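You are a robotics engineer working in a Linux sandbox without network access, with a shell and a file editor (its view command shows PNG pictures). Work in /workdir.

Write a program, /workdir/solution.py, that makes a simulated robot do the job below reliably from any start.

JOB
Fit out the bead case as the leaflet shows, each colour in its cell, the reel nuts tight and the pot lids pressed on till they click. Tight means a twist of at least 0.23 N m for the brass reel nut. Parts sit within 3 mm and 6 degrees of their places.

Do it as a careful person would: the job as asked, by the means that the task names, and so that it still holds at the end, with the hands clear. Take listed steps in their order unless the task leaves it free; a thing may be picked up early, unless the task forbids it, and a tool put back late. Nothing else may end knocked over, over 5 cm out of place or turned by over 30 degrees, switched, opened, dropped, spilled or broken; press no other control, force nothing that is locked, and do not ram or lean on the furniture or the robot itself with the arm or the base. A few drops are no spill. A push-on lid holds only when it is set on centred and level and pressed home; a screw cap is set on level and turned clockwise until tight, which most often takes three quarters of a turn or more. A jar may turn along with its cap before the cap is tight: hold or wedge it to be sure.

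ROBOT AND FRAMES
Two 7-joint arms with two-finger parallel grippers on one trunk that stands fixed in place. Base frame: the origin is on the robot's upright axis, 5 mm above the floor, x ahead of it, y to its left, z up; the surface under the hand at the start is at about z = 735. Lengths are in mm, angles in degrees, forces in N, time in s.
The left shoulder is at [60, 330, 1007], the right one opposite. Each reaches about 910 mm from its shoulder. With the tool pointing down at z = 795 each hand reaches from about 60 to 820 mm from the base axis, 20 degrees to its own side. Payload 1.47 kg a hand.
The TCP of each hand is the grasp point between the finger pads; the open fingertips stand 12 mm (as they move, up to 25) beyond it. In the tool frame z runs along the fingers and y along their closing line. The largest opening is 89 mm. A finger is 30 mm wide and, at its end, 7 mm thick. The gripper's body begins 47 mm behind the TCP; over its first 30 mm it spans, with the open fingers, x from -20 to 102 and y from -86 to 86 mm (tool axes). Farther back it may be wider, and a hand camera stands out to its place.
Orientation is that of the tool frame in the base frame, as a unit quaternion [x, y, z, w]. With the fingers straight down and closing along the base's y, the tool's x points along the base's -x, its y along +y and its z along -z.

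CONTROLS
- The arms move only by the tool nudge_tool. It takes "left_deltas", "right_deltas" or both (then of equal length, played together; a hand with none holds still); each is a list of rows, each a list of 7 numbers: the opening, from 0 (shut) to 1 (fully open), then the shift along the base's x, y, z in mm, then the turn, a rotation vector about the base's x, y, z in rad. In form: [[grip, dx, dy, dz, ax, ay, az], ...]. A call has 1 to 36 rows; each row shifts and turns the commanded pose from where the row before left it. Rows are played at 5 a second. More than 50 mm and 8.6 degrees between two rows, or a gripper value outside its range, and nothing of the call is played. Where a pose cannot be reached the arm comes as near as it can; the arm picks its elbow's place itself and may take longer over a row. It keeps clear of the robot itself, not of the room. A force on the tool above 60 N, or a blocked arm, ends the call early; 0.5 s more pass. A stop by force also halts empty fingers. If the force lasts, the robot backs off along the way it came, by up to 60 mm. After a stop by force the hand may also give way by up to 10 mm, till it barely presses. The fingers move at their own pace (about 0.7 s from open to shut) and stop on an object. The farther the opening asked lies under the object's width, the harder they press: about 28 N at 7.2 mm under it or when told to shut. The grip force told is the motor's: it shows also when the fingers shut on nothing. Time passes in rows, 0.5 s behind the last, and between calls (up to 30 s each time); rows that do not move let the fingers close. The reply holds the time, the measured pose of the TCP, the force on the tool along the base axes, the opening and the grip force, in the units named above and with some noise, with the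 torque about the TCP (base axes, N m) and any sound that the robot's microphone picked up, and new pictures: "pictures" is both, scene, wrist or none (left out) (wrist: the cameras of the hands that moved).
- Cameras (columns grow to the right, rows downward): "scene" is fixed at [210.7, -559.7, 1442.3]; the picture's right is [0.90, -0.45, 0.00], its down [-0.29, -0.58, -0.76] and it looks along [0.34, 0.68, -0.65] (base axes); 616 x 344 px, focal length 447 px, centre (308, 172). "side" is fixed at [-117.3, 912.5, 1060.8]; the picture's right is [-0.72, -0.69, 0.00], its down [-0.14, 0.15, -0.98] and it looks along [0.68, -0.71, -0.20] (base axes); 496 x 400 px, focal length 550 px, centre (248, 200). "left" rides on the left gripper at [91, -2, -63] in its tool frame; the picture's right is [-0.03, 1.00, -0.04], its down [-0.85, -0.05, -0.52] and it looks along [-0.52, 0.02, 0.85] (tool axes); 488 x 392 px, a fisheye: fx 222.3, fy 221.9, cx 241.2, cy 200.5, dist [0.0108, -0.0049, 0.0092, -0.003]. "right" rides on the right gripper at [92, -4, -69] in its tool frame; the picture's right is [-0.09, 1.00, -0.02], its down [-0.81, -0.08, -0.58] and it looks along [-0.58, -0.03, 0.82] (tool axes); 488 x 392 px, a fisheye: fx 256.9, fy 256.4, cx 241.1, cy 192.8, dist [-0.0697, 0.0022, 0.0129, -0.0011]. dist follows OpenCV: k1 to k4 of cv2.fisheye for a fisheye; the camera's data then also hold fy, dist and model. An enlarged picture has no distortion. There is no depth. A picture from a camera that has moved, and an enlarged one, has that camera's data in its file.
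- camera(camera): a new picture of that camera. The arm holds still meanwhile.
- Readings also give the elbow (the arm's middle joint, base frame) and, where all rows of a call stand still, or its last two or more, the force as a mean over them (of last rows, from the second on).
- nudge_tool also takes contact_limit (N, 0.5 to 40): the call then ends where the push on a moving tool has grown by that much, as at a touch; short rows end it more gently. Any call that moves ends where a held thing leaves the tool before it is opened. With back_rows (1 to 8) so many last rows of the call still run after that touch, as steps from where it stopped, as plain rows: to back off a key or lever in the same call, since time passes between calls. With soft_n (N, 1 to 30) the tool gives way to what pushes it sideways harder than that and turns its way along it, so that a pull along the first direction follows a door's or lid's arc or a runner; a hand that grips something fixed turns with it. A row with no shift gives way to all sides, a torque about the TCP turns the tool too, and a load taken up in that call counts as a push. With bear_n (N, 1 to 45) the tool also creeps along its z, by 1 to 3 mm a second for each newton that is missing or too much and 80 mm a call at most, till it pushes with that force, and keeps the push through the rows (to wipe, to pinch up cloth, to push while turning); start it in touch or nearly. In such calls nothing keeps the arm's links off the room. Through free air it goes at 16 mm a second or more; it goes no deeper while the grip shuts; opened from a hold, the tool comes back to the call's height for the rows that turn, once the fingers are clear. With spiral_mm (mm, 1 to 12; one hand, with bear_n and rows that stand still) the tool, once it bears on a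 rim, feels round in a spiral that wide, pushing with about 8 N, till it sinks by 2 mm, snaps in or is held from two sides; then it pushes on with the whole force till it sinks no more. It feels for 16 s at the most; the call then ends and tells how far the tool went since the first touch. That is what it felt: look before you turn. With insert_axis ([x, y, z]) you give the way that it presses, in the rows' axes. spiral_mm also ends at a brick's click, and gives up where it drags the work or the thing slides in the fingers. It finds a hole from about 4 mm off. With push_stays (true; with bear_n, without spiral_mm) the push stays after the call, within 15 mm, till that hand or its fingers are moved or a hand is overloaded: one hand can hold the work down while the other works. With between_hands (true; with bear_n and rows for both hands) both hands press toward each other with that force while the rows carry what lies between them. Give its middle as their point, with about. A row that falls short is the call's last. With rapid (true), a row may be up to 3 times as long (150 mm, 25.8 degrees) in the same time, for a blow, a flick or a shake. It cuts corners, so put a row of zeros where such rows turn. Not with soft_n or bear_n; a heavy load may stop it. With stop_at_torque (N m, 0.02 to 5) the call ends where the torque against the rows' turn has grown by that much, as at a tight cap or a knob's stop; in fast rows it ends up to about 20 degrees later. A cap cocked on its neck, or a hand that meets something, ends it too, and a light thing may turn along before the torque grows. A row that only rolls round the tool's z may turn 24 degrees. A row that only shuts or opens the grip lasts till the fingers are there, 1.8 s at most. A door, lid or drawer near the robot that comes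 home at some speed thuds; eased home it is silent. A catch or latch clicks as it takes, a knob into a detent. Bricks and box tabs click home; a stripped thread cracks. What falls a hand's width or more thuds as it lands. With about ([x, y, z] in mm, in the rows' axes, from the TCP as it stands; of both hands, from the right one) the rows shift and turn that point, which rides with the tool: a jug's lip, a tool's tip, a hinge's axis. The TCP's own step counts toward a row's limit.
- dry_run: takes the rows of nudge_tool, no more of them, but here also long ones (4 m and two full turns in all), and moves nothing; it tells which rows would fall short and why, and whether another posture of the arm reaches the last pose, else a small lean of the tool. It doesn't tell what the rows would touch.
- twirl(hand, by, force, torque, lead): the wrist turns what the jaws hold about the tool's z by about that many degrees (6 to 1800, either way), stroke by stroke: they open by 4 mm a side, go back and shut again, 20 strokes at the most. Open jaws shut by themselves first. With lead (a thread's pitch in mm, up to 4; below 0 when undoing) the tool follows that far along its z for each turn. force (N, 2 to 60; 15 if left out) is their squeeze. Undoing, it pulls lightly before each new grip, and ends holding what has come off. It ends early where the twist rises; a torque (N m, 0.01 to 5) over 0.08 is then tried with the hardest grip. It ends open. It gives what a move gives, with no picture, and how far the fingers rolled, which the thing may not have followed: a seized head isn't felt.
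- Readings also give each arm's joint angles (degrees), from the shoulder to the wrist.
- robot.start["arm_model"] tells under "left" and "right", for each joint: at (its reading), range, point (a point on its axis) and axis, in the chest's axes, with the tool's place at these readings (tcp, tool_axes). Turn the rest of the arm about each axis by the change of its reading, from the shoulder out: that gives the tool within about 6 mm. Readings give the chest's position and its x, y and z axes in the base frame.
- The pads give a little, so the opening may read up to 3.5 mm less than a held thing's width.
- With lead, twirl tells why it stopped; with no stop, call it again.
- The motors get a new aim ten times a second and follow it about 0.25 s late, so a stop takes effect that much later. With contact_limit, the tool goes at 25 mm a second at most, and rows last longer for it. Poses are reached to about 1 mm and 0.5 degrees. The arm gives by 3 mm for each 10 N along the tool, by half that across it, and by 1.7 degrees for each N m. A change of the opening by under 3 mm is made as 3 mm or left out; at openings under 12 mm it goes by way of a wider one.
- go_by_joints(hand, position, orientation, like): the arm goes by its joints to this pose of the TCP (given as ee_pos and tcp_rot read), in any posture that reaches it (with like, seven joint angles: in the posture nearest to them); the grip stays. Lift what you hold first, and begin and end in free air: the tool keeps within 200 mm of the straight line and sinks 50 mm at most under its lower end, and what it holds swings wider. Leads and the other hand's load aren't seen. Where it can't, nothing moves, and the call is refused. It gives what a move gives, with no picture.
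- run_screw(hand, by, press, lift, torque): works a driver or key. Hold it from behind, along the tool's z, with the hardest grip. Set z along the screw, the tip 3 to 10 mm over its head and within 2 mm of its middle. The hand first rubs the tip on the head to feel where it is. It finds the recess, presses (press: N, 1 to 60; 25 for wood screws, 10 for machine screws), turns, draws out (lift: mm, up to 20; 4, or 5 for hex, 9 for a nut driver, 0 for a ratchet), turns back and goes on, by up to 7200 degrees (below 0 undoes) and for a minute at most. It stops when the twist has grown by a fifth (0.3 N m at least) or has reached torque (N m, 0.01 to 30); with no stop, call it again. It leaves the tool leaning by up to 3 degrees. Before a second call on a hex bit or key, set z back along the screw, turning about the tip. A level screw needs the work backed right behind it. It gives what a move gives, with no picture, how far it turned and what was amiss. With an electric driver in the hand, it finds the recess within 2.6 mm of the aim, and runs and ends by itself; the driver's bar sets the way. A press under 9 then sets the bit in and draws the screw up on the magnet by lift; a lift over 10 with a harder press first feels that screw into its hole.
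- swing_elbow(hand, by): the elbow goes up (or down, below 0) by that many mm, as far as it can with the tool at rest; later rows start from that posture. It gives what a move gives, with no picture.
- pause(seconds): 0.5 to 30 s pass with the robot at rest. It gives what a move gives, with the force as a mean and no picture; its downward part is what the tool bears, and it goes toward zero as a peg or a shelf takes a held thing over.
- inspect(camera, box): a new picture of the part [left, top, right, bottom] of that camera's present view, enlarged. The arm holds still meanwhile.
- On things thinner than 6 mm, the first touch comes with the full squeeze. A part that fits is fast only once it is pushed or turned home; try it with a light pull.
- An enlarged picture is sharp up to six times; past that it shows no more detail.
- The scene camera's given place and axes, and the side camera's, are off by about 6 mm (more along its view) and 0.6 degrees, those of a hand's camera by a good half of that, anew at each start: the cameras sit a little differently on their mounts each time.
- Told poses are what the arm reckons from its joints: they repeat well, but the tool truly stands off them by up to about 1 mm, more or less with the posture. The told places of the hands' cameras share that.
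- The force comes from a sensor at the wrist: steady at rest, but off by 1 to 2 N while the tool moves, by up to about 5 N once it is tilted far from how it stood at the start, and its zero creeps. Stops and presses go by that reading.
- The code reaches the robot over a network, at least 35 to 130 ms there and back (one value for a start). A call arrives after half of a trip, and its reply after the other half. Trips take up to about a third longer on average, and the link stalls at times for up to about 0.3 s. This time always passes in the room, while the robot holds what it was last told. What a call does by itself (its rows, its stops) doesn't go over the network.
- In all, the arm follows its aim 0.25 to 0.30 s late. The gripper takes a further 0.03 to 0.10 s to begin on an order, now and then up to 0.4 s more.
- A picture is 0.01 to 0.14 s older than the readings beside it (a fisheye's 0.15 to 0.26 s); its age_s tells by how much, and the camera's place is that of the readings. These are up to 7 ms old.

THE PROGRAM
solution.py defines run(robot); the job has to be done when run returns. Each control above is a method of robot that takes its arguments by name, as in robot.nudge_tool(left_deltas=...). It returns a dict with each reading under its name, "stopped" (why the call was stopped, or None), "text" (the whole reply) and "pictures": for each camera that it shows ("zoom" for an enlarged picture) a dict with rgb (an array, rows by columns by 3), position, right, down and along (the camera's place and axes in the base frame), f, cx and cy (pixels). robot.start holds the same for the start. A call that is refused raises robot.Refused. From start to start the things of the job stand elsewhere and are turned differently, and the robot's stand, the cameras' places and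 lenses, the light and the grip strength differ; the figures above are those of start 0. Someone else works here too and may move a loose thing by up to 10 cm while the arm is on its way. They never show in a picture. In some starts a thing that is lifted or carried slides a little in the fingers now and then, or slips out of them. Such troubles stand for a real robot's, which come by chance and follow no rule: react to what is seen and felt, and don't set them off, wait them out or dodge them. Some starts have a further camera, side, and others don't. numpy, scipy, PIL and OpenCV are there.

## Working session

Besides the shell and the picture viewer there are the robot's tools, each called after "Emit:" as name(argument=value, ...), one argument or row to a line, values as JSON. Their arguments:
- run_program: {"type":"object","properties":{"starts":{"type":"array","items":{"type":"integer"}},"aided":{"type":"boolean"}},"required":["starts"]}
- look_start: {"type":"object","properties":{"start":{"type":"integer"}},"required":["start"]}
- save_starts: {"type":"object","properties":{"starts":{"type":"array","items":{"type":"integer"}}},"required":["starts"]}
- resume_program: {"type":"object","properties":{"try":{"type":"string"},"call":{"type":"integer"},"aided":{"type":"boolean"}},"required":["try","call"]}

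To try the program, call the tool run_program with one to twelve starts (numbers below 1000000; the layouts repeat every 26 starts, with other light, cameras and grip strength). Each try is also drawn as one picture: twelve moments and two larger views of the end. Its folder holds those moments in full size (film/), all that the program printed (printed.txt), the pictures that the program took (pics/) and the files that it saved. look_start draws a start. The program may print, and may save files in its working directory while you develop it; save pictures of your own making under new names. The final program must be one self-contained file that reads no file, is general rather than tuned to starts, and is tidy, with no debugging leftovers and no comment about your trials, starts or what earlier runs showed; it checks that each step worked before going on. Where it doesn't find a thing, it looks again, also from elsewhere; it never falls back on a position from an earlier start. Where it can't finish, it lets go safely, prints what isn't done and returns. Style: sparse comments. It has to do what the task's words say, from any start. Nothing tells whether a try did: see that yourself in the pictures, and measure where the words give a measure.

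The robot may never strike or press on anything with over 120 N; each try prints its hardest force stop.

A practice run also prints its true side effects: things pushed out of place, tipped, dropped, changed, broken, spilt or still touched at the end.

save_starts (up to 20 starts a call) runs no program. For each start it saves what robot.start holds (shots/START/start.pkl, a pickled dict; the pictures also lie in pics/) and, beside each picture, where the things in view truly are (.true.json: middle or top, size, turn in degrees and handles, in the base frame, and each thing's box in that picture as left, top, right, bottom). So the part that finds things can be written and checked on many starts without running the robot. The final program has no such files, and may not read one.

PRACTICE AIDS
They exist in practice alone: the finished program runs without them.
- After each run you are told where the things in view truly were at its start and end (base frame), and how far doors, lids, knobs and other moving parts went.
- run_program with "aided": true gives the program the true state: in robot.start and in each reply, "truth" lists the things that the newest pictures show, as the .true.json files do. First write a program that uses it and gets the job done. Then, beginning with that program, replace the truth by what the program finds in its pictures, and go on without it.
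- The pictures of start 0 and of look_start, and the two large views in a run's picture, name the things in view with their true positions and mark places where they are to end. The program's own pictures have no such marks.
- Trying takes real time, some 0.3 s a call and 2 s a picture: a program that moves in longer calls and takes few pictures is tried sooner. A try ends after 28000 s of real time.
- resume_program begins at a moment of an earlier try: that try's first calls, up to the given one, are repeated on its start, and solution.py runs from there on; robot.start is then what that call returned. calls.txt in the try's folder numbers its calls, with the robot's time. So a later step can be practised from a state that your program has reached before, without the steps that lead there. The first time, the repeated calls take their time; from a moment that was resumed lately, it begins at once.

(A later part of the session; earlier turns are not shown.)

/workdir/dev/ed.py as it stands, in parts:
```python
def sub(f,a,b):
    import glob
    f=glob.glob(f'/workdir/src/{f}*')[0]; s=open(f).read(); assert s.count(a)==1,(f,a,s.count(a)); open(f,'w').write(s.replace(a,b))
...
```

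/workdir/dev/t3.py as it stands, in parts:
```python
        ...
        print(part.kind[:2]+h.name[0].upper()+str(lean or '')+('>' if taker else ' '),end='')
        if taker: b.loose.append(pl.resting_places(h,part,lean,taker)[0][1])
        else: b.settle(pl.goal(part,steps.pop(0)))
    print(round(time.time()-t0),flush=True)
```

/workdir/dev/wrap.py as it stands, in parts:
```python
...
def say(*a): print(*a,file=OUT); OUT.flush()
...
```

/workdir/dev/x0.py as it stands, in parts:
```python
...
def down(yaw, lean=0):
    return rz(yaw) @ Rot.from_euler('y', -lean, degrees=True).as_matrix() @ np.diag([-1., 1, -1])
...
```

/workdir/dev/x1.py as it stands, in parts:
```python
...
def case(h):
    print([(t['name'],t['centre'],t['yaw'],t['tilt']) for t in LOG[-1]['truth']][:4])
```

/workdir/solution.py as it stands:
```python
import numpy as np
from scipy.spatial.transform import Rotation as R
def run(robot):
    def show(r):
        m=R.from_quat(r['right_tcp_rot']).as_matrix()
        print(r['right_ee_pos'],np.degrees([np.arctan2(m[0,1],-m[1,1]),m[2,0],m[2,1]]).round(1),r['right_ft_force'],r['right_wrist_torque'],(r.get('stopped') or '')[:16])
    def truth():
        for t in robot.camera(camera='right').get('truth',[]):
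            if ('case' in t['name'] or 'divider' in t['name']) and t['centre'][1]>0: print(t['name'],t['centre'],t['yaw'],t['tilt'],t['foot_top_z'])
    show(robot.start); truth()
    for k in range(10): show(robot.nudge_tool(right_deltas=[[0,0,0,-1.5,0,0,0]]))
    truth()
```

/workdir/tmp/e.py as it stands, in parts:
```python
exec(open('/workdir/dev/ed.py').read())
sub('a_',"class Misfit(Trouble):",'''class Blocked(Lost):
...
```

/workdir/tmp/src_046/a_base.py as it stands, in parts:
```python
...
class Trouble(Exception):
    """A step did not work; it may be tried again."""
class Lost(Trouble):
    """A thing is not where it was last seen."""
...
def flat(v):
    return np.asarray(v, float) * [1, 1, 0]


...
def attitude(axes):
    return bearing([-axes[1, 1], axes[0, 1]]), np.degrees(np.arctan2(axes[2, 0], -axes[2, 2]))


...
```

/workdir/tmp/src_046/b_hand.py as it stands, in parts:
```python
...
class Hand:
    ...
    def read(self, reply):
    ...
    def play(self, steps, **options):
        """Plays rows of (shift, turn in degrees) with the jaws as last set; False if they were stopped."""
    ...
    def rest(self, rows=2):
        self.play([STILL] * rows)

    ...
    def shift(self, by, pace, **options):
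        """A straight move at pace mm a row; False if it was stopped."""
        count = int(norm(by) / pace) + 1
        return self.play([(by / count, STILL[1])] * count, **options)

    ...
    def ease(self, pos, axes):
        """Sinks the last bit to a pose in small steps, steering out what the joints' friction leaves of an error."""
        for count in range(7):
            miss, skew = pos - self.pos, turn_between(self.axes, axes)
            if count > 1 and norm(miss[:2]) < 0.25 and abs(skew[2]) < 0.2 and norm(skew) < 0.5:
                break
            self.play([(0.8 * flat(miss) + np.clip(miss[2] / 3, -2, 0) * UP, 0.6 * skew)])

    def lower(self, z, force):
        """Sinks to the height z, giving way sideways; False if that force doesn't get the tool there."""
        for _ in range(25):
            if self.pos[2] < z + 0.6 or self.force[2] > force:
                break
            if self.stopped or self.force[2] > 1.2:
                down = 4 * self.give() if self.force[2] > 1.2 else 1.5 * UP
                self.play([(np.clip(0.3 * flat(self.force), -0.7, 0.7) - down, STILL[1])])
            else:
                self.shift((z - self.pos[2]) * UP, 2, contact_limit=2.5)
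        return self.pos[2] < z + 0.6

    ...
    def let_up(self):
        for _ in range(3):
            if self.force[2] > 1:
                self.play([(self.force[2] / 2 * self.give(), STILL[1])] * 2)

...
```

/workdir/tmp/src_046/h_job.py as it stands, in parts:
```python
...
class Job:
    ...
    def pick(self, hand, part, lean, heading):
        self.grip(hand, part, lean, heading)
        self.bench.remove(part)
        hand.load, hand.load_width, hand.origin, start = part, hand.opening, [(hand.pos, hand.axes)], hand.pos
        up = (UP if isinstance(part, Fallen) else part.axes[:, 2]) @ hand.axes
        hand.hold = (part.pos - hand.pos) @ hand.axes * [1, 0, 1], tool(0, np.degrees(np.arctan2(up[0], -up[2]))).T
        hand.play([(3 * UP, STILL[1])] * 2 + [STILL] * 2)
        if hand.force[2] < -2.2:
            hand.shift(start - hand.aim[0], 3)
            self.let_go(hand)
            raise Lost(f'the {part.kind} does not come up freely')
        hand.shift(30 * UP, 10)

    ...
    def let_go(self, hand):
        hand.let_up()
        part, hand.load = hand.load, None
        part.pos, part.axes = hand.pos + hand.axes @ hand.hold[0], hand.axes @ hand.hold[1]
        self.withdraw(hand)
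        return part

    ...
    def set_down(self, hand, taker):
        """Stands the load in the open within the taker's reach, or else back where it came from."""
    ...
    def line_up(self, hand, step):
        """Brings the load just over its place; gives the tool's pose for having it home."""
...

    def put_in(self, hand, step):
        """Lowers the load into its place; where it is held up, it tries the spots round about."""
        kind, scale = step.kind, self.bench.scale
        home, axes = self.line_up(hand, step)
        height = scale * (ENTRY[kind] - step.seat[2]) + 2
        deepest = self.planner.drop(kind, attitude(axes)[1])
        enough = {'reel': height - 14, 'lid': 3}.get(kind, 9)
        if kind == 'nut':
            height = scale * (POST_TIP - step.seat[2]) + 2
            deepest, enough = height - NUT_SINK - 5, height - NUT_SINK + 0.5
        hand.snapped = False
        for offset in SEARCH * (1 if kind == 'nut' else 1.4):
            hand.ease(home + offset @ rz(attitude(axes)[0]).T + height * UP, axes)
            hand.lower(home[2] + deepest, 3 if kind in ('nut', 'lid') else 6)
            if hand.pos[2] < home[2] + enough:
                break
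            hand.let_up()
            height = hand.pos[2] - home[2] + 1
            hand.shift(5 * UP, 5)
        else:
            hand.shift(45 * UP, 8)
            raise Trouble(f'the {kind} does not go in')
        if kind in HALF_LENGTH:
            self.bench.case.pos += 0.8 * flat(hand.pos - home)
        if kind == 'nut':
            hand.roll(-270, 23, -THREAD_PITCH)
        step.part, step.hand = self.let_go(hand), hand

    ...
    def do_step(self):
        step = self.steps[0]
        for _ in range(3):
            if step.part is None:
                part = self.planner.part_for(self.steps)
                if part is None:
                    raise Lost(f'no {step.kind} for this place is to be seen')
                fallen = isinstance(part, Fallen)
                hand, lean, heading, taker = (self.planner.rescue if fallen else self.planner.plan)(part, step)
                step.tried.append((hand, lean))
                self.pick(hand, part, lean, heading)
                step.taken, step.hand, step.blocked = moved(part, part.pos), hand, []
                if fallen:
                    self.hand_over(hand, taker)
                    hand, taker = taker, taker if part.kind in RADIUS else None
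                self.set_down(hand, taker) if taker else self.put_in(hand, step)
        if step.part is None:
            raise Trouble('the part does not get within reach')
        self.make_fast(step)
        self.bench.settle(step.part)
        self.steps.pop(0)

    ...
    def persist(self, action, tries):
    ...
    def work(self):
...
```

```bash
cd /workdir; ls; ls runs 2>/dev/null | tail -20; cat tmp/tr.sh; cat dev/build.sh; cat dev/ed.py; cat dev/m1.py; cat dev/wrap.py | head -80
```

```text
dev
pics
runs
shots
solution.py
src
start0
tmp
045_start121
045_start122
045_start123
045_start124
045_start125
046_start117
046_start126
046_start127
046_start128
046_start129
046_start130
046_start131
046_start132
046_start133
046_start134
046_start135
046_start143
047_start128
048_start128
049_start128
#!/bin/bash
awk -v a=$2 -v b=$3 '/^  #/{n=substr($1,2)+0} n>=a&&n<=b' /workdir/runs/$1/trace.txt | grep -E "^(  #|  fit|[A-Z]{4}|<run|[a-z]|[A-Za-z]*Error)" | sed -E 's/ +/ /g; s/\[ /[/g; s/ \]/]/g; s/\.( |\])/\1/g; s/stopped in row ([0-9]+) .{0,14}: the force on the tool changed.*/TOUCH\1/; s/<do_step//; s/<put_in//; s/-0( |\])/0\1/g; s/ q \[[^]]*\]//; s/; the commanded pose.*//' | cut -c1-${4:-200}
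#!/bin/bash
# build.sh main [run call]
cd /workdir; cat src/*.py dev/wrap.py dev/$1.py > solution.py
if [ -n "$2" ]; then python - "$2" "$3" <<'P'
import sys,pickle,base64
D=pickle.load(open('/workdir/runs/'+sys.argv[1]+'/log.pkl','rb')); n=int(sys.argv[2])
open('/workdir/solution.py','a').write(f"\nSTATE_N={n}\nSTATE={base64.b64encode(D['check'][n])!r}\n")
P
fi
python -m pyflakes solution.py 2>/dev/null | grep -v "STATE\|imported but\|redefinition"; python -c "import ast;ast.parse(open('/workdir/solution.py').read())"
def sub(f,a,b):
    import glob
    f=glob.glob(f'/workdir/src/{f}*')[0]; s=open(f).read(); assert s.count(a)==1,(f,a,s.count(a)); open(f,'w').write(s.replace(a,b))
def between(f,a,b,new):
    import glob
    f=glob.glob(f'/workdir/src/{f}*')[0]; s=open(f).read(); i=s.index(a); j=s.index(b,i) if b else len(s); open(f,'w').write(s[:i]+new+s[j:])
_do=Job.do_step
def do_step(self):
    checkpoint(self); say('STEP',self.steps[0].name,SPY[0].n); _do(self)
Job.do_step=do_step
_rec=Job.recover
def recover(self,e):
    say('TROUBLE',type(e).__name__,e); _rec(self,e)
    if self.bench: say('loose',[(p.kind,p.pos.round()) for p in self.bench.loose])
Job.recover=recover
_gb=Job.get_bearings
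def get_bearings(self):
    _gb(self); b=self.bench
    say('case',b.case.pos,bearing(b.case.axes[:,0]),b.scale,[h.mount for h in self.hands])
    say('loose',[(p.kind,p.pos.round()) for p in b.loose])
Job.get_bearings=get_bearings
def main(job):
    job.work()
    print('t',SPY[0].last['time_s'],'calls',SPY[0].n)


# ---- dev wrapper ----
import pickle, time, traceback, sys, io, base64, zlib
np.set_printoptions(precision=2, suppress=True, linewidth=250)
LOG=[]; FITS=[]; OUT=open('trace.txt','w'); SPY=[None]; CHECK={}
def say(*a): print(*a,file=OUT); OUT.flush()
def callers(n=3):
    f=sys._getframe(2); names=[]
    while f:
        if isinstance(f.f_locals.get('self'),(Job,Bench,Hand)) and f.f_code.co_name[0]!='<' and f.f_code.co_name not in('play','look','look_at','look_with_load','shift','wrapped'): names.append(f.f_code.co_name)
        f=f.f_back
    return '<'.join(names[:n])
class Spy:
    def __init__(s,robot): s.r=robot; s.start=robot.start; s.Refused=robot.Refused; s.last=robot.start; s.n=0; s.truth=robot.start.get('truth'); SPY[0]=s
    def __getattr__(s,name):
        if name.startswith('__'): raise AttributeError(name)
        def call(**k):
            s.n+=1
            r=getattr(s.r,name)(**k)
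            if 'left_ee_pos' in r:
                s.last=r; c=k.get('hand') or ('left' if 'left_deltas' in k else 'right')
                ax=Rotation.from_quat(r[c+'_tcp_rot']).as_matrix()
                known=('ee_pos','tcp_rot','ft_force','wrist_torque','opening','grip_force','joint angles','elbow','time_s','mean force')
                extra=[l[:150] for l in r['text'].split('\n') if not any(l.split(':')[0].endswith(x) or l.startswith('chest') for x in known) and 'allow a turn' not in l]
                say(f"  #{s.n} t{r['time_s']:.0f} {c[0].upper()} {callers()}",np.array(r[c+'_ee_pos']),np.round(attitude(ax),1),'F',np.array(r[c+'_ft_force']),'T',r[c+'_wrist_torque'][2],'o',r[c+'_opening'],*(['g',r[c+'_grip_force']] if 'jaws' in callers() else []),'q',np.array(r[c+'_joint angles']).astype(int)[[0,2,4,6]],*extra)
            if r.get('truth'): s.truth=r['truth']
            if name=='inspect':
                p=dict(r['pictures']['zoom']); p.pop('rgb'); c=k['camera']
                e=dict(tag=callers(1),n=s.n,t=s.last.get('time_s'),hand=c,pic=p,box=k['box'],truth=r.get('truth'))
                if c in('left','right'): e.update(p=s.last[c+'_ee_pos'],quat=s.last[c+'_tcp_rot'],o=s.last[c+'_opening'],q=s.last[c+'_joint angles'])
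                LOG.append(e)
            return r
        return call
_look=Hand.look
def look(self,points):
    v=_look(self,points); v.n=SPY[0].n; return v
Hand.look=look
_refine=Bench.refine
def wrapped(self,part,views,leeway,*a):
    p0,a0=part.pos.copy(),part.axes.copy(); ok=_refine(self,part,views,leeway,*a); who=callers(2)
    if not who.startswith(('sightings','take_stock')):
        mid=(part.pos+self.top(part))/2
        T=[t for t in SPY[0].truth or [] if t['name'].endswith(part.kind) and norm(mid[:2]-t['centre'][:2])<12]
        say(f'  fit {who} {part.kind}',[v.n for v in views][-3:],f'share {part.share:.2f}','d',(part.pos-p0)@a0,turn_between(a0,part.axes)@a0,'at',part.pos,*(['ERR',np.r_[mid[:2]-T[0]['centre'][:2],part.pos[2]-T[0]['foot_top_z'][0]]] if T else []))
    FITS.append(dict(who=who,kind=part.kind,views=[v.n for v in views],p0=p0,a0=a0,pos=part.pos.copy(),axes=part.axes.copy(),colour=part.colour,share=part.share,leeway=leeway,case=(self.case.pos.copy(),self.case.axes.copy())))
    return ok
Bench.refine=wrapped
class Pk(pickle.Pickler):
    def persistent_id(s,o):
        if isinstance(o,Spy): return 'robot'
        if isinstance(o,type) and globals().get(o.__name__) is o and o.__module__==__name__: return o.__name__
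        if isinstance(o,np.ndarray) and o.dtype==np.uint8 and o.ndim==3: return o.shape
class Up(pickle.Unpickler):
    def persistent_load(s,i): return SPY[0] if i=='robot' else np.zeros(i,np.uint8) if isinstance(i,tuple) else globals()[i]
def checkpoint(job):
    b=io.BytesIO(); Pk(b).dump(job); CHECK[SPY[0].n]=zlib.compress(b.getvalue())
def run(robot):
    spy=Spy(robot); job=None
    try:
        if 'STATE' in globals():
            job=Up(io.BytesIO(zlib.decompress(base64.b64decode(STATE)))).load(); spy.n=STATE_N
            for h in job.hands: h.__dict__.setdefault('offsets',np.zeros(6))
        else: job=Job(spy)
        main(job)
    except Exception: say(traceback.format_exc()); print(traceback.format_exc()[-400:])
    finally:
        pickle.dump(dict(start=robot.start,log=LOG,fits=FITS,check=CHECK,mounts={h.name:h.mount for h in job.hands},offsets={h.name:h.offsets for h in job.hands},tints={h.name:h.tint for h in job.hands},scale=job.bench and job.bench.scale),open('log.pkl','wb'))
```

```bash
cd /workdir; cat src/g_plan.py; sed -n 1,140p src/f_bench.py
```

```text
GRIP_DEPTH = {'long divider': (14, 19), 'short divider': (14, 19), 'reel': (11, 14), 'nut': (8.5, 9.5),
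              'pot': (18, 21), 'lid': (8.8, 8.8)}
FALLEN_GRIP = {'reel': (-12, 30), 'nut': (-16, 18), 'pot': (-11, 30), 'lid': (0, 8.8)}
LEANS = (0, 10, 20, 30, 38, 46)
MOST_LEAN = {'reel': 20, 'nut': 0, 'pot': 20, 'lid': 10}
PICK_GAP, RELEASE_GAP = 13, 6


class Step:
    """One part's place in the case."""

    def __init__(self, name, kind, seat, yaw=0, hue=None):
        self.name, self.kind, self.seat, self.yaw, self.hue = name, kind, np.array(seat, float), yaw, hue
        self.taken = self.part = self.stray = self.hand = None
        self.fast, self.tried, self.blocked, self.failures = False, [], [], 0


def list_steps(leaflet):
    hues, pot_cells = hsv(leaflet.colours)[0], (1, 2, 3, 5, 6, 7)
    cells = [f'{row} cell {column}' for row in ('back', 'front') for column in (4, 3, 2, 1)]
    return ([Step('long divider', 'long divider', [0, 0, FLOOR])] +
            [Step(f'short divider {k + 2}', 'short divider', [k * PITCH, 0, FLOOR], 90) for k in (-1, 0, 1)] +
            [Step(f'reel in {cells[i]}', 'reel', [*CELLS[i], FLOOR], hue=hues[i]) for i in (0, 4)] +
            [Step(f'nut in {cells[i]}', 'nut', [*CELLS[i], FLOOR + HEIGHT['reel']]) for i in (0, 4)] +
            [Step(f'pot in {cells[i]}', 'pot', [*CELLS[i], FLOOR], hue=hues[i]) for i in pot_cells] +
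            [Step(f'lid in {cells[i]}', 'lid', [*CELLS[i], FLOOR + HEIGHT['pot'] - LID_SINK]) for i in pot_cells])


def moved(part, pos, yaw=0):
    return Part(part.kind, pos, yaw, part.colour)


def cheapest(options, part):
    cost, *way = min(options, key=lambda option: option[0])
    if cost == np.inf:
        raise Blocked(part)
    return way


class Planner:
    """Chooses parts, hands and the ways to hold them."""

    def __init__(self, bench, hands):
        self.bench, self.hands = bench, hands

    def part_for(self, steps):
        """The loose part that suits the first of the steps still to do, if there is one."""
        if steps[0].stray in self.bench.loose:
            return steps[0].stray
        parts = [part for part in self.bench.loose if part.kind == steps[0].kind]
        steps = steps[:1] + [step for step in steps[1:] if step.kind == steps[0].kind and step.hue is not None]
        cost = np.array([[norm(part.pos - self.bench.in_case(step.seat)) / 100 if step.hue is None else
                          min(hue_gap(part.colour, step.hue), 40) for part in parts] for step in steps])
        return next((parts[j] for i, j in zip(*linear_sum_assignment(cost ** 2)) if i == 0 and cost[i, j] < 35), None)

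    def goal(self, part, step):
        return moved(part, self.bench.in_case(step.seat), bearing(self.bench.case.axes[:, 0]) + step.yaw)

    def depth(self, kind, lean):
        """How far the fingers' lowest corner reaches under the part's top."""
        wanted, most = self.bench.scale * np.array(GRIP_DEPTH[kind])
        return min(wanted + 15 * np.sin(np.radians(lean)), most)

    def grasp(self, part, heading, lean, side=0):
        """The tool's pose for holding part; a fallen one is held so that its top stays free for the other hand."""
        yaw, scale, top = bearing(part.axes[:, 0]), self.bench.scale, self.bench.top(part)
        turn = heading - yaw - (0 if part.round else wrap(heading - yaw, 180))
        axes, tip = tool(turn, lean), fingertip(scale * part.size[1])
        if isinstance(part, Fallen):
            frame, (along, depth) = rz(yaw), FALLEN_GRIP.get(part.kind, (35 * side, THICKNESS))
        elif part.round:
            frame, along, depth = part.axes, 0, self.depth(part.kind, lean)
        else:
            usual = (-26 - lean if part.kind == 'long divider' else -28) * np.cos(np.radians(turn))
            frame, along = part.axes, part.end * (scale * part.size[0] / 2 - 14) or usual
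            depth = min(self.depth(part.kind, lean), max(top[2] - self.bench.level - scale * RACK_TOP - 1.5, 11))
        pos = -axes @ [-0.27 * lean, 0, tip]
        pos[2] = -depth - axes[2] @ [-15, 0, tip]
        return top + along * part.axes[:, 0] + frame @ pos, frame @ axes

    def best_heading(self, hand, part, lean, gap, but):
        """The cost and heading of the best way for hand to hold part where it stands."""
        bench, best = self.bench, (np.inf, 0)
        hard, soft = (points[norm(flat(points - part.pos), axis=1) < reach] for points, reach in (
            (bench.obstacles(but), 260), (np.vstack([bench.strange, bench.clutter + 12 * UP]), 130)))
        soft = soft[bench.beside(part, soft)]
        opening = max(bench.scale * part.size[1] + gap, 13)
        for heading in bearing(part.axes[:, 0]) + np.arange(0, 360, 15 if part.round else 180):
            pos, axes = self.grasp(part, heading, lean, hand.side)
            twist, strain = abs(hand.twist(pos, heading)), -min(hand.slack(pos, axes), hand.slack(pos + 45 * UP, axes), 0)
            if twist < 145 - abs(attitude(axes)[1]) and strain < STRETCH and axes[2, 2] < -0.66 and axes[2, 0] > -0.35:
                room, doubtful = (clearance(pos, axes, opening, points) for points in (hard, soft))
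                if room > 1:
                    cramp = 0.3 * max(10 - room, 0) ** 2 + 0.2 * max(10 - doubtful, 0) ** 2 - min(room, 25) / 10
                    best = min(best, (cramp + strain + twist / 40 + lean / 4, heading))
        return best

    def ways_in(self, part, step):
        """The cost and heading for each hand and lean that could put part in its place."""
        goal, ways = self.goal(part, step), {}
        for hand in self.hands:
            for lean in LEANS:
                if lean <= MOST_LEAN.get(part.kind, 90):
                    there = moved(goal, goal.pos + self.drop(part.kind, lean) * UP, bearing(goal.axes[:, 0]))
                    ways[hand, lean] = self.best_heading(hand, there, lean, RELEASE_GAP, part)
        return ways

    def drop(self, kind, lean):
        """A reel is let go on its post while the fingers are still over the dividers."""
        return (kind == 'reel') * (self.bench.scale * (RIM - FLOOR - HEIGHT['reel']) + self.depth(kind, lean) + 3)

    def resting_places(self, hand, part, lean, taker):
        """Free places where hand could set part down within the taker's reach: (cost, part there, heading)."""
        places = []
        for there, room in self.bench.free_places(part):
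            grip = self.bench.top(there) + 60 * UP
            outward = tool(bearing(grip - hand.shoulder), lean)
            if len(places) < 5 and taker.slack(grip, tool(0)) > 5 and hand.slack(grip, outward) > 0:
                cost, heading = self.best_heading(hand, there, lean, PICK_GAP, part)
                if cost < np.inf:
                    places.append((cost + max(45 - room, 0) / 2, there, heading))
        return sorted(places, key=lambda place: place[0])

    def plan(self, part, step):
        """The hand, lean and heading to pick part with, and the hand to leave it for if it can't be put in at once."""
        ways_in, picks = self.ways_in(part, step), []
        for part.end in (0,) if part.round else (0, -1, 1):
            for hand in self.hands:
                for lean in LEANS:
                    cost, heading = self.best_heading(hand, part, lean, PICK_GAP, part)
                    cost += 2 * hand.parked + 15 * max(step.tried.count((hand, lean)) - 1, 0) + 60 * step.blocked.count(part.end)
                    picks.append((cost, part.end, hand, lean, heading))
        options = [(cost + ways_in[hand, lean][0], end, hand, lean, heading, None)
                   for cost, end, hand, lean, heading in picks if not end and (hand, lean) in ways_in]
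        for cost, end, hand, lean, heading in sorted(picks, key=lambda pick: pick[0]):
            for taker in self.hands:
                total = cost + ways_in[taker, 0][0] + 25
                if total < min(option[0] for option in options):
                    options += [(total + place[0], end, hand, lean, heading, taker)
                                for place in self.resting_places(hand, part, lean, taker)[:1]]
        part.end, *way = cheapest(options, part)
        return way

    def rescue(self, part, step):
        """The hand, lean and heading to pick a fallen part with, and the hand that takes it over."""
        ways_in, options = self.ways_in(part, step), []
        for hand, taker in (self.hands, self.hands[::-1]):
            for lean in LEANS[:5 if part.round else 3]:
                cost, heading = self.best_heading(hand, part, lean, PICK_GAP, part)
                cost += lean + min(ways_in[taker, 0][0], 60) + 15 * step.tried.count((hand, lean))
                options.append((cost, hand, lean, heading, taker))
        return cheapest(options, part)

    def way_out(self, hand, part):
        """The shift that best takes part clear of its neighbours and into reach; a standing divider goes lengthwise."""
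        ways = circle(24) if part.size[1] > THICKNESS else flat(circle(2) @ part.axes.T)
        outline, clutter = flat(self.bench.outline(part)), flat(self.bench.clutter)
        others = cKDTree(np.vstack([flat(self.bench.obstacles(part)), clutter[self.bench.beside(part, clutter)]]))
        return max(45 * ways, key=lambda by: min(hand.slack(part.pos + by, tool(0)), 0) + sum(
            np.sqrt(np.minimum(others.query(outline + share * by)[0], 35)).mean() for share in (0.3, 0.6, 1)) * 10)

    def braces(self, nut):
        """Ways to screw a nut down, the best first: (turning hand, holding hand, point on the rim, its tool's axes)."""
        bench, ways = self.bench, []
        grip, obstacles = self.grasp(nut, 0, 0)[0], bench.obstacles(bench.case)
        obstacles = np.vstack([obstacles[~bench.over_case(obstacles)], bench.strange])
        sweep = grip + np.vstack([radius * circle(36) + z * UP for radius, z in (
            (45, 0), (80, 35), (116, 45), (116, 90), (116, 130), (80, 190), (80, 250), (0, 0), (60, 90))])
        (x, y), along = CASE_HALF - WALL / 2, np.linspace(-1, 0, 4)
        rim = bench.in_case(np.vstack([corners(along * x, [-y, y], [RIM]), [-x, 0, RIM]]))
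        for turner, holder in (self.hands, self.hands[::-1]):
            if turner.slack(grip + 30 * UP, tool(0)) > -STRETCH:
                arm = cKDTree(np.linspace(grip + 260 * UP, turner.shoulder + 150 * UP, 20))
                for k, twist, lean in corners(range(len(rim)), range(-90, 91, 30), (35, 45, 55)):
                    point = rim[int(k)]
                    axes = tool(bearing(point - holder.shoulder) + twist, lean)
                    pos = touching(point, axes)
                    apart = arm.query(np.linspace(pos - 247 * axes[:, 2], holder.shoulder + 150 * UP, 10))[0].min()
                    room = min(clearance(pos, axes, 0, sweep), 5 * clearance(pos, axes, 0, obstacles))
                    if room > 15 and 0 < holder.slack(pos + 60 * UP, axes) < 450:
                        cost = (max(60 - room, 0) + max(330 - apart, 0) / 3 + lean / 2 + abs(twist) / 6 +
                                max(holder.slack(pos, axes) - 350, 0) / 5)
                        ways.append((cost, turner, holder, point, axes))
        return [way[1:] for way in sorted(ways, key=lambda way: way[0])]


COUNT = {'long divider': 1, 'short divider': 3, 'reel': 2, 'nut': 2, 'pot': 6, 'lid': 6}
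ENOUGH = {'case': 0.3, 'long divider': 0.4, 'short divider': 0.4, 'reel': 0.33, 'nut': 0.25, 'pot': 0.19, 'lid': 0.4}
SURE = {'long divider': 0.45, 'short divider': 0.6, 'reel': 0.43, 'nut': 0.4, 'pot': 0.19, 'lid': 0.55}
SPOTS = {'reel': 8, 'nut': 10, 'pot': 18, 'lid': 12}
HUE_RANGE = {'reel': 45, 'nut': 22, 'pot': 16}
NEAR, MIDDLING, FAR = (5, 3, 1.5, 1), (8, 5, 3, 1.5, 1), (16, 12, 8, 5, 3, 1.5, 1)
TABLE_MIDDLE, TABLE_HALF = np.array([580., 0, 0]), (380, 700)


def likely_offsets(views):
    """Rows of joint offsets, each as large as is likely: small, and such that the tool stays within a millimetre."""
    levers = np.hstack([np.radians(np.cross(view.linkage[1], view.tool[0] - view.linkage[0])[:6]) for view in views])
    return np.linalg.inv(np.linalg.cholesky(np.eye(6) / 0.2 ** 2 + levers @ levers.T / len(views) / 0.8 ** 2))


class Bench:
    """What is known of the things on the table."""

    def __init__(self, views):
        rim, score, yaw = spot_case(views, TABLE_MIDDLE + 775 * UP, TABLE_HALF)
        if score < 0.5:
            raise Lost('the case is not to be seen')
        self.case, self.scale = Part('case', rim - RIM * UP, yaw), 1.02
        self.leaflet, self.loose, self.fitted = None, [], []
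        self.level, self.clutter, self.strange = self.case.pos[2], np.zeros((0, 3)), np.zeros((0, 3))

    def in_case(self, point):
        return self.case.pos + self.scale * np.asarray(point) @ self.case.axes.T

    def over_case(self, points, margin=0):
        return (abs((points - self.case.pos) @ self.case.axes)[..., :2] < self.scale * CASE_HALF + margin).all(-1)

    def top(self, part):
        return part.pos + self.scale * part.size[2] * part.axes[:, 2]

    def outline(self, part):
        if part.round:
            points = RADIUS[part.kind] * circle(32)
        elif part.kind != 'case':
            points = corners(np.linspace(-0.5, 0.5, 31), [-0.5, 0.5], [0]) * part.size
        else:
            square = circle(120) / abs(circle(120)).max(1)[:, None]
            points = np.vstack([square * [*CASE_HALF, 0], square * [*CASE_HALF - WALL, 0],
                                np.c_[CELLS[::4], [POST_TIP - RIM] * 2]])
        return self.top(part) + self.scale * points @ part.axes.T

    def beside(self, part, points, margin=12):
        """Which points are clear of the part and of its shadow."""
        apart = cKDTree(flat(self.outline(part))).query(flat(points))[0] > margin
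        return apart & (abs(flat(points - part.pos) @ part.axes)[:, :2] > 0.4 * part.size[:2]).any(1)

    def refine(self, part, views, leeway, reaches=(3, 1.5, 1)):
        """Moves part to where the views show it, given its leeway along and about its own axes; False if not seen."""
        top, axes = self.top(part), part.axes

        def place(x):
            turned = self.scale * axes @ spin(x[3:])
            return top + axes @ x[:3] - part.size[2] * turned[:, 2], turned
        x, part.share = fit(views, part.edges, place, np.maximum(leeway, 1e-3), reaches, part.roughness())
        if part.share >= ENOUGH[part.kind]:
            part.pos, part.axes = place(x)[0], axes @ spin(x[3:])
        return part.share >= ENOUGH[part.kind]

    def calibrate(self, all_views, hands, levels=None):
        """Fits the case, its scale, the cameras' seats and the joints' offsets; levels are the table's heights as felt."""
        views = [view for view in all_views if seen(view, self.outline(self.case)).mean() > 0.3]
        pos, axes, scale = self.case.pos, self.case.axes, self.scale
        likely = [likely_offsets([view for view in all_views if view.hand is hand]) for hand in hands]
        free = 1e-3 if levels else 1
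        if levels:
            pos[2] = np.mean(levels)

        def errors(x):
            return [(hand.mount + change[:6], hand.offsets + change[6:] @ ways)
                    for hand, change, ways in zip(hands, x[5:].reshape(2, -1), likely)]

        def place(x, views=views):
            known = errors(x)
            for view in views:
                k = hands.index(view.hand)
                view.correct(*known[k])
                view.pos[2] += pos[2] - levels[k] if levels else 0
            return pos + x[:3], rz(x[3]) @ axes * (scale + x[4])

        def fitted(case, seats):
            first = np.r_[case, np.outer(seats, np.eye(12)[2]).ravel()]
            x, share = fit(views, case_edges, lambda x: place(first + x),
                           [10, 10, 10 * free, 3, 0.05] + ([3, 3, 5, 0.5, 0.5, 0.5] + [free] * 6) * 2,
                           (4, 3, 2, 1, 1) if levels else (20, 16, 12, 10, 8, 6, 5, 4, 3, 2, 1))
            return share, list(first + x)
        if levels:
            share, x = fitted([0] * 5, [0, 0])
        else:
            best = max(fitted(case, [0, 0]) for case in corners([0], [0], [-8, 8], [0], [-0.03, 0.02, 0.07]))
            share, x = max(best, *(fitted(best[1][:5], seats) for seats in corners([-8, 8], [-8, 8])))
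        if share < 0.45:
            raise Lost('the pictures of the case do not agree')
        x = np.array(x)
        self.case.pos, self.case.axes, self.scale = place(x, all_views)[0], rz(x[3]) @ axes, scale + x[4]
        self.level = self.case.pos[2]
        around = self.in_case(np.vstack([radius * circle(40) for radius in (150, 170, 190)]))
        for hand, (hand.mount, hand.offsets) in zip(hands, errors(x)):
            table = np.vstack([v.sample(v.project(around))[seen(v, around)] for v in views if v.hand is hand])
            table = table[table.min(1) > 0.6 * np.percentile(table.min(1), 80)]
            hand.tint = np.median(table / table.mean(1)[:, None], axis=0)
        if self.post_score(views, -1) > self.post_score(views, 1):
            self.case.axes = rz(180) @ self.case.axes

    def post_score(self, views, end):
        threads, score = self.in_case(corners([end * CELLS[0, 0]], CELLS[::4, 1], range(42, 54, 2))), 0
        for view in views:
            aside = np.cross(UP, threads - view.pos)
            middle, left, right = (view.sample(view.project(threads + k * aside / norm(aside, axis=1)[:, None]))[:, 2]
                                   for k in (0, -6, 6))
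            score += (np.maximum(middle - np.maximum(left, right), 0) * seen(view, threads)).sum()
        return score

    def find_case(self, views):
        """Follows the case, which may have been dragged a little or moved altogether."""
        last, last_yaw = self.case.pos, bearing(self.case.axes[:, 0])

        def fitted(pos, yaw, leeway, reaches):
            case = Part('case', [*pos[:2], self.level], yaw)
            self.refine(case, views, [leeway, leeway, 0.5, 0, 0, leeway / 2], reaches)
            return case

        def merit(case):
            return case.share - min(norm(case.pos - last) / 60, 0.2)
        best = max(fitted(last, last_yaw, 2, NEAR), fitted(last, last_yaw, 6, FAR), key=merit)
        if best.share < 0.36 or len(views) > 2:
            rim, _, yaw = spot_case(views, self.top(self.case), 280)
            best = max(best, fitted(rim, last_yaw + wrap(yaw - last_yaw, 180), 10, FAR), key=merit)
        best = max(best, *(fitted(best.pos + best.axes @ out, bearing(best.axes[:, 0]), 2, NEAR)
                           for out in self.scale * WALL * circle(4)), key=merit)
        if best.share < ENOUGH['case']:
            raise Lost('the case is not where it was')
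        self.case = best
```

```bash
cd /workdir; ls runs/046_start128; cat runs/046_start128/printed.txt; wc -l runs/046_start128/calls.txt; sed -n '300,306p' runs/046_start128/calls.txt | cut -c1-260; ls runs/048_start128 runs/049_start128
```

```text
calls.txt
film
film.png
pics
printed.txt
solution.py
Setback: the long divider does not go in
Setback: the long divider has slipped out of the fingers
Setback: the short divider does not go in
Setback: there is no free place for the short divider
Setback: the short divider has slipped out of the fingers
Setback: the case is not where it was
Setback: the case is not where it was
Setback: the case is not where it was
Setback: the case is not where it was
Setback: the case is not where it was
Not done: short divider 1, short divider 2, short divider 3, reel in back cell 4, reel in front cell 4, nut in back cell 4, nut in front cell 4, pot in back cell 3, pot in back cell 2, pot in back cell 1, pot in front cell 3, pot in front cell 2, pot in front cell 1, lid in back cell 3, lid in back cell 2, lid in back cell 1, lid in front cell 3, lid in front cell 2, lid in front cell 1
910 runs/046_start128/calls.txt
300 403.2 s nudge_tool
301 404.8 s nudge_tool
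302 407.7 s nudge_tool
303 408.8 s nudge_tool
304 410.2 s nudge_tool
305 412.6 s nudge_tool
306 414.3 s nudge_tool
runs/048_start128:
calls.txt
film
film.png
pics
printed.txt
solution.py

runs/049_start128:
calls.txt
film
film.png
pics
printed.txt
solution.py
```

```bash
cd /workdir; sed -n 1,116p src/c_shapes.py | grep -n -i -E "groove|slot|notch|divider" ; cat > tmp/miss.py <<'E'
import glob,re,sys,collections
C=collections.Counter()
for f in sorted(glob.glob('/workdir/runs/0[34]*/trace.txt')):
    step=None; tries=0; prev=''
    out=[]
    for l in open(f):
        if l.startswith('STEP') or l.startswith('TROUBLE'):
            if step and tries: 
                C[(step,min(tries,4))]+=1
                if tries>1 and 'div' in step: out.append((step,n0,tries))
            if l.startswith('STEP'): step=' '.join(l.split()[1:3]) if 'divider' in l else l.split()[1]; n0=l.split()[-1]
            tries=0
        elif l.startswith('  #'):
            w=l.split()[3]
            if w.startswith('lower<put_in') and not prev.startswith('lower<put_in'): tries+=1
            prev=w
    if out: print(f.split('/')[-2],out)
print(sorted(C.items()))
E
python tmp/miss.py
```

```text
32:def divider_edges(eye, half):
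34:    (along, across, _), height = np.eye(3), HEIGHT['long divider']
80:        return divider_edges(eye, HALF_LENGTH[self.kind])
84:    """A lid on its head, a flat divider with its top toward -y, or another part on its side with its top toward x."""
113:        """Points that tell top from foot: they run across a divider's notches or lie on a pot's open beads."""
115:            return corners(np.linspace(-0.3, 0.3, 140) * self.size[0], [-8 if self.kind == 'long divider' else 8], [THICKNESS])
033_start85 [('long divider', '76', 2)]
039_start13 [('short divider', '222', 2)]
045_start122 [('short divider', '116', 17)]
[(('lid', 1), 209), (('lid', 2), 3), (('lid', 3), 1), (('lid', 4), 7), (('long divider', 1), 48), (('long divider', 2), 1), (('nut', 1), 88), (('nut', 2), 2), (('pot', 1), 271), (('reel', 1), 92), (('short divider', 1), 139), (('short divider', 2), 1), (('short divider', 4), 1)]
```

```bash
cd /workdir; sed -n 1,75p src/c_shapes.py; grep STEP runs/045_start122/trace.txt | head -7; grep STEP runs/047_start128/trace.txt
```

```text
def barrel(eye, radius, low, high, change):
    """The outline of a cylinder about z."""
    foot, top = hoop(radius, low, change), hoop(radius, high, change)
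    near = circle(48) @ eye > radius
    edges = [foot[near == (eye[2] > low)], top[near == (eye[2] < high)]]
    if norm(eye[:2]) > 1.5 * radius:
        for side in (-1, 1):
            out = rz(bearing(eye) + side * np.degrees(np.arccos(radius / norm(eye[:2]))))[:, 0]
            edges.append(line(radius * out + low * UP, radius * out + high * UP, out, change, int((high - low) / 2.2)))
    return np.vstack(edges)


def case_edges(eye):
    edges = []
    for k in range(4):
        (depth, width), (out, along, _) = np.roll(CASE_HALF, k), rz(90 * k).T

        def side(inset, z, change):
            middle, half = (depth - inset) * out + z * UP, (width - inset - 3) * along
            edges.append(line(middle - half, middle + half, out, change, int(width / 3)))
        side(WALL, RIM, RED)
        if eye @ out < depth - 3:
            side(0, RIM, BLUE)
        elif eye @ out - depth > 0.12 * eye[2]:
            side(0, 0, BLUE)
            side(0, RIM, -RED)
    return np.vstack(edges)


def divider_edges(eye, half):
    """The top's outline; where a face shows as a mere sliver, that face's foot."""
    (along, across, _), height = np.eye(3), HEIGHT['long divider']
    edges = []
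    for side in (-1, 1):
        face, end = side * THICKNESS / 2 * across, side * half * along
        for out, run, count in ((face, 0.97 * end, int(half / 3)), (end, 0.3 * face, 5)):
            slant = (eye - out) @ out / norm(out) / eye[2]
            middle = out + height * UP * (not 0 < slant < 0.12)
            edges.append(line(middle - run, middle + run, out, -LIGHT if out is face and slant >= 0.12 else ANY, count))
    return np.vstack(edges)


class Part:
    """A thing of the set; pos is the middle of its foot, and end tells by which end it is to be taken, if by any."""

    def __init__(self, kind, pos, yaw=0, colour=(1, 1, 1)):
        self.kind, self.pos, self.axes, self.colour = kind, np.array(pos, float), rz(yaw), np.array(colour, float)
        self.seat, self.share, self.round, self.end = None, 0, kind in RADIUS, 0
        self.size = np.array([2 * {**RADIUS, **HALF_LENGTH}.get(kind, 0), WIDTH.get(kind, 0), HEIGHT[kind]])

    def tilted(self, turn):
        self.axes = self.axes @ spin(turn)
        self.pos = self.pos + self.size[2] * (UP - self.axes[:, 2])
        return self

    def leeway(self):
        """How far off a first sighting may be, along and about the part's axes."""
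        return [4, 4, 8, 12, 12, 0] if self.round else [6, 4, 8, 8 * (self.kind in HALF_LENGTH), 5, 8]

    def roughness(self):
        return 0.45 if self.kind == 'pot' else 0.2 if self.kind in HALF_LENGTH else 0.12

    def chroma(self):
        return (self.colour - self.colour.mean()) / norm(self.colour - self.colour.mean())

    def edges(self, eye):
        top = HEIGHT[self.kind]
        if self.kind == 'case':
            return case_edges(eye)
        if self.kind == 'reel':
            return np.vstack([hoop(12.7, top, -LIGHT), hoop(19.5, top, LIGHT)])
        if self.kind == 'lid':
            return np.vstack([hoop(16.1, top, ANY), barrel(eye, RADIUS['lid'], 0, top - 0.8, ANY)])
STEP long divider 78
STEP short divider 1 116
STEP short divider 1 354
STEP short divider 1 382
STEP short divider 2 404
STEP short divider 3 429
STEP reel in back cell 4 462
STEP long divider 78
```

```bash
cd /workdir; cat > dev/x2.py <<'E'
def probe(job,hand,step,home,axes,along,across,yaw):
    scale=job.bench.scale
    height = scale * (ENTRY[step.kind] - step.seat[2]) + 2
    ax=rz(yaw)@axes
    hand.ease(home + np.array([along,across,0]) @ rz(attitude(axes)[0]).T + height * UP, ax)
    hand.rest()
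    t0,f0=hand.torque,hand.force
    rows=[]
    for k in range(8):
        hand.shift(-0.99*UP,1)
        T=(hand.torque-t0)@ax[:,1]; F=(hand.force-f0)[2]
        rows.append(f'{hand.pos[2]-home[2]-height+2:.1f}:{F:.1f}/{1000*T:.0f}')
        if F>2.5 or abs(T)>0.09: break
    print(step.kind[0],along,across,yaw,' '.join(rows))
    hand.shift((home[2]+height+4-hand.pos[2])*UP,4)
def put_in(job,hand,step):
    home,axes=job.line_up(hand,step)
    print('lean',attitude(axes),hand.hold[0],job.bench.scale)
    for a in [(0,0,0),(0,0.8,0),(0,-0.8,0),(0,1.4,0),(0,-1.4,0),(0,0,0.5),(0,0,-0.5),(0.8,0,0),(-0.8,0,0),(1.5,0,0),(-1.5,0,0),(0,0,1),(0,0,0)]:
        probe(job,hand,step,home,axes,*a)
    _put(job,hand,step)
_put=Job.put_in; Job.put_in=put_in
def main(job):
    job.do_step(); job.do_step()
E
dev/build.sh x2 045_start122 78
```

```text
(no output)
```

Emit:
resume_program(
  try="045_start122",
  call=78,
)

```text
start 122: the program ran to its end; ended at 559 s after 424 calls; force stops 0; side effects: none; picture: runs/050_start122/film.png
truly, at the start (base frame, mm): oak bead case middle [553.0, 218.0, 767.0], turned -86.0 degrees; long divider middle [699.0, 304.0, 759.0], turned -111.0 degrees; short divider middle [638.0, 36.0, 759.0], turned 172.0 degrees; short divider middle [632.0, -8.0, 759.0], turned 172.0 degrees; short divider middle [626.0, -52.0, 759.0], turned 172.0 degrees; orange bead pot middle [532.0, 418.0, 766.0], turned 29.0 degrees; green bead pot middle [358.0, 364.0, 766.0], turned -157.0 degrees; yellow bead pot middle [461.0, -104.0, 766.0], turned 5.0 degrees; blue bead pot middle [439.0, 580.0, 766.0], turned -85.0 degrees; purple bead pot middle [522.0, 593.0, 766.0], turned -135.0 degrees; red bead pot middle [418.0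, 376.0, 766.0], turned -46.0 degrees; pink cord reel middle [459.0, 5.0, 756.0], turned 120.0 degrees; teal cord reel middle [511.0, 505.0, 756.0], turned -163.0 degrees; white pot lid middle [320.0, 555.0, 744.0], turned -15.0 degrees; white pot lid middle [802.0, 491.0, 744.0], turned -132.0 degrees; white pot lid middle [683.0, 132.0, 744.0], turned -142.0 degrees
truly, at the end (base frame, mm): oak bead case middle [551.0, 218.0, 767.0], turned -85.0 degrees; long divider middle [551.0, 218.0, 761.0], turned 95.0 degrees; short divider middle [546.0, 278.0, 761.0], turned -175.0 degrees; short divider middle [632.0, -7.0, 759.0], turned 172.0 degrees; short divider middle [626.0, -51.0, 759.0], turned 172.0 degrees; orange bead pot middle [532.0, 418.0, 766.0], turned 29.0 degrees; green bead pot middle [358.0, 364.0, 766.0], turned -157.0 degrees; yellow bead pot middle [461.0, -104.0, 766.0], turned 5.0 degrees; blue bead pot middle [439.0, 580.0, 766.0], turned -85.0 degrees; purple bead pot middle [522.0, 593.0, 766.0], turned -135.0 degrees; red bead pot middle [418.0, 376.0, 766.0], turned -46.0 degrees; pink cord reel middle [459.0, 5.0, 756.0], turned 120.0 degrees; teal cord reel middle [511.0, 505.0, 756.0], turned -163.0 degrees; white pot lid middle [320.0, 555.0, 744.0], turned -15.0 degrees; white pot lid middle [802.0, 491.0, 744.0], turned -132.0 degrees; white pot lid middle [683.0, 132.0, 744.0], turned -142.0 degrees
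lean (np.float64(-85.84166729372909), np.float64(-0.3488698080771284)) [26.04 -0.34 41.6 ] 1.0784922176496885
l 0 0 0 2.4:-0.2/11 1.3:-0.1/-29 0.2:0.1/-6 -0.9:0.2/-17 -2.3:0.1/2 -2.2:0.2/-8 -3.6:-0.0/-17 -4.8:-0.3/10
l 0 0.8 0 2.5:0.1/48 1.4:-0.1/-1 0.4:-0.1/1 -0.2:0.4/61 -1.4:0.1/30 -1.5:2.0/8 -1.6:4.8/28
l 0 -0.8 0 1.6:-0.2/11 0.3:-0.1/-38 -0.6:0.2/24 -1.3:0.9/92
l 0 1.4 0 1.3:0.0/1 0.3:-0.1/-1 -0.5:0.6/88 -0.6:2.6/18
l 0 -1.4 0 2.0:0.0/-1 0.9:0.3/-21 -0.5:0.1/-10 -1.0:0.9/-126
l 0 0 0.5 1.6:0.0/0 0.1:0.2/-17 -0.8:0.3/41 -1.7:0.6/130
l 0 0 -0.5 1.1:0.0/-38 0.1:0.1/21 -1.0:0.0/-6 -1.3:2.0/-139
l 0.8 0 0 1.2:-0.1/72 -0.0:-0.1/5 -1.0:-0.0/23 -1.4:1.4/9 -1.4:2.5/18 -1.4:4.8/36
l -0.8 0 0 0.7:0.0/-28 -0.6:0.1/-22 -0.5:0.0/-12 -1.7:-0.4/-22 -3.0:-0.4/-53 -3.8:0.0/-32 -5.2:-0.1/-41 -6.4:-0.1/-40
l 1.5 0 0 2.6:-0.1/-21 1.6:0.2/9 0.3:-0.0/-31 -0.9:-0.0/-35 -0.8:-0.0/-31 -1.6:0.3/39 -2.4:1.5/147
l -1.5 0 0 1.0:0.2/1 -0.0:0.0/28 -1.0:0.8/-73 -1.4:1.9/-123
l 0 0 1 0.6:0.2/33 0.3:0.3/-20 -0.2:0.4/-3 -1.1:1.9/-165
l 0 0 0 2.0:0.2/-20 0.5:-0.0/-12 -0.9:0.1/-31 -1.7:0.5/6 -2.3:1.3/131
lean (np.float64(4.418345249707865), np.float64(-0.05062767893787946)) [28.45 -0.45 42.06] 1.0784922176496885
s 0 0 0 1.1:0.1/10 0.1:-0.0/9 -1.2:-0.0/-13 -2.1:0.3/-14 -3.1:-0.1/-1 -4.5:-0.0/-2 -5.5:-0.2/-24 -5.5:0.1/-32
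s 0 0.8 0 1.8:-0.3/-8 0.5:0.0/1 -0.7:0.2/21 -1.8:0.2/34 -3.1:-0.2/31 -3.9:-0.1/21 -5.2:0.1/40 -6.1:0.1/21
s 0 -0.8 0 0.9:0.2/-4 -0.3:0.1/36 -1.4:0.1/17 -2.0:1.1/-41 -2.2:2.3/-71 -4.8:0.3/17 -5.1:0.1/-5 -6.2:0.1/-34
s 0 1.4 0 1.3:0.1/1 0.3:-0.1/-2 -0.9:0.1/-21 -1.4:1.5/-32 -1.5:2.5/-111
s 0 -1.4 0 1.1:0.1/-2 0.0:-0.1/-2 -0.9:0.7/-41 -1.1:2.2/-120
s 0 0 0.5 1.4:0.0/-22 0.6:0.2/1 -0.7:0.1/-10 -1.6:0.8/-21 -1.9:2.2/-38 -4.5:0.0/11 -4.0:0.1/-9 -6.3:0.2/28
s 0 0 -0.5 1.3:-0.0/51 0.0:-0.1/-10 -1.1:0.1/11 -1.9:0.3/1 -3.0:0.1/22 -3.1:-0.0/19 -4.6:0.1/51 -6.0:-0.0/41
s 0.8 0 0 2.1:0.0/-7 1.2:0.1/11 -0.1:0.0/10 -1.1:0.0/-18 -2.1:0.0/-19 -3.0:-0.1/2 -4.2:0.3/-22 -4.2:0.3/-2
s -0.8 0 0 1.0:-0.0/38 -0.1:0.3/19 -1.0:0.3/38 -1.4:1.9/-4 -1.5:2.7/-52
s 1.5 0 0 1.0:-0.1/-2 0.0:-0.2/-21 -1.3:-0.1/-11 -1.8:1.4/19 -1.8:2.6/80
s -1.5 0 0 0.6:-0.1/23 0.6:0.1/33 -0.9:0.1/-8 -1.5:1.7/-11 -1.6:2.4/-48 -1.8:4.3/-110
s 0 0 1 1.3:-0.2/11 0.4:-0.2/7 -1.0:0.1/20 -1.3:1.9/-89 -1.7:3.9/-65
s 0 0 0 1.7:-0.2/12 0.4:-0.2/2 -0.8:0.0/14 -1.9:0.0/2 -2.4:1.1/112
```

```bash
cd /workdir; python - <<'E'
exec(open('/workdir/dev/ed.py').read())
sub('b_','''    def lower(self, z, force):''','''    def enter(self, z):
        """Sinks to the height z step by step; False as soon as the load is held up, if only by one end."""
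        self.rest()
        free = self.torque
        for _ in range(16):
            if self.pos[2] < z or self.force[2] > 4 or norm(flat(self.torque - free)) > 0.14:
                break
            sideways = (self.force[2] > 1.2) * np.clip(0.3 * flat(self.force), -0.7, 0.7)
            self.play([(sideways - 0.8 * UP, STILL[1])])
        return self.pos[2] < z

    def lower(self, z, force):''')
sub('h_','''        hand.load, hand.load_width, hand.origin, start = part, hand.opening, [(hand.pos, hand.axes)], hand.pos
''','''        hand.load, hand.load_width, hand.origin = part, hand.opening, [(hand.pos, hand.axes)]
''')
sub('h_','''        hand.play([(3 * UP, STILL[1])] * 2 + [STILL] * 2)
        if hand.force[2] < -2.2:
            hand.shift(start - hand.aim[0], 3)
            self.let_go(hand)
            raise Lost(f'the {part.kind} does not come up freely')
''','''        self.lift(hand)

    def lift(self, hand):
        """Lifts the load clear; if something heavy comes along, it is put back and let go."""
        start = hand.pos
        hand.play([(3 * UP, STILL[1])] * 2 + [STILL] * 2)
        if hand.force[2] < -2.2:
            hand.shift(start - hand.aim[0], 3)
            part = self.let_go(hand)
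            raise Lost(f'the {part.kind} does not come up freely')
''')
sub('h_','''    def put_in(self, hand, step):
        """Lowers the load into its place; where it is held up, it tries the spots round about."""
''','''    def slot_in(self, hand, step):
        """Starts a divider in its grooves, looking anew after each miss, and wiggles it down."""
        for offset in [0 * UP, *0.7 * SEARCH[:7]]:
            home, axes = self.line_up(hand, step)
            rim = home + offset + self.bench.scale * (RIM - FLOOR) * UP
            hand.ease(rim + 2 * UP, axes)
            if hand.enter(rim[2] - 5.5):
                break
            hand.let_up()
            self.lift(hand)
        else:
            raise Trouble(f'the {step.kind} does not go in')
        for spot in hand.pos + SEARCH[1:7]:
            hand.lower(home[2], 6)
            if hand.pos[2] < home[2] + 9:
                break
            hand.let_up()
            hand.shift(flat(spot - hand.pos) + UP, 2)
        self.bench.case.pos += 0.8 * flat(hand.pos - home)
        step.part, step.hand = self.let_go(hand), hand

    def put_in(self, hand, step):
        """Lowers a round load into its place; where it is held up, it tries the spots round about."""
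''')
sub('h_','''            hand.shift(45 * UP, 8)
            raise Trouble(f'the {kind} does not go in')
        if kind in HALF_LENGTH:
            self.bench.case.pos += 0.8 * flat(hand.pos - home)
''','''            self.lift(hand)
            raise Trouble(f'the {kind} does not go in')
''')
sub('h_','''                self.set_down(hand, taker) if taker else self.put_in(hand, step)
''','''                if taker:
                    self.set_down(hand, taker)
                elif part.kind in HALF_LENGTH:
                    self.slot_in(hand, step)
                else:
                    self.put_in(hand, step)
''')
E
cat > dev/x3.py <<'E'
_lu=Job.line_up; COUNTS={}
RNG=np.random.default_rng(5)
def line_up(job,hand,step):
    home,axes=_lu(job,hand,step)
    COUNTS[step.name]=COUNTS.get(step.name,0)+1
    if COUNTS[step.name]<3:
        a=RNG.uniform(0,360); r=RNG.uniform(0.5,2.2); yaw=RNG.normal(0,0.5)
        say('FAULT',round(a-attitude(axes)[0]),round(r,1),round(yaw,2))
        return home+r*rz(a)[:,0], rz(yaw)@axes
    return home,axes
Job.line_up=line_up
exec(open('/dev/null').read())
E
sed -i '$d' dev/x3.py; sed '/^def main/,$d' dev/m1.py >> dev/x3.py; cat >> dev/x3.py <<'E'
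def main(job):
    global RNG
    RNG=np.random.default_rng(int(abs(SPY[0].start['left_ee_pos'][0])*10))
    if not job.steps: job.persist(job.get_bearings,3)
    job.steps=job.steps[:4]
    job.work(); print(COUNTS)
E
dev/build.sh x3
```

```text
(no output)
```

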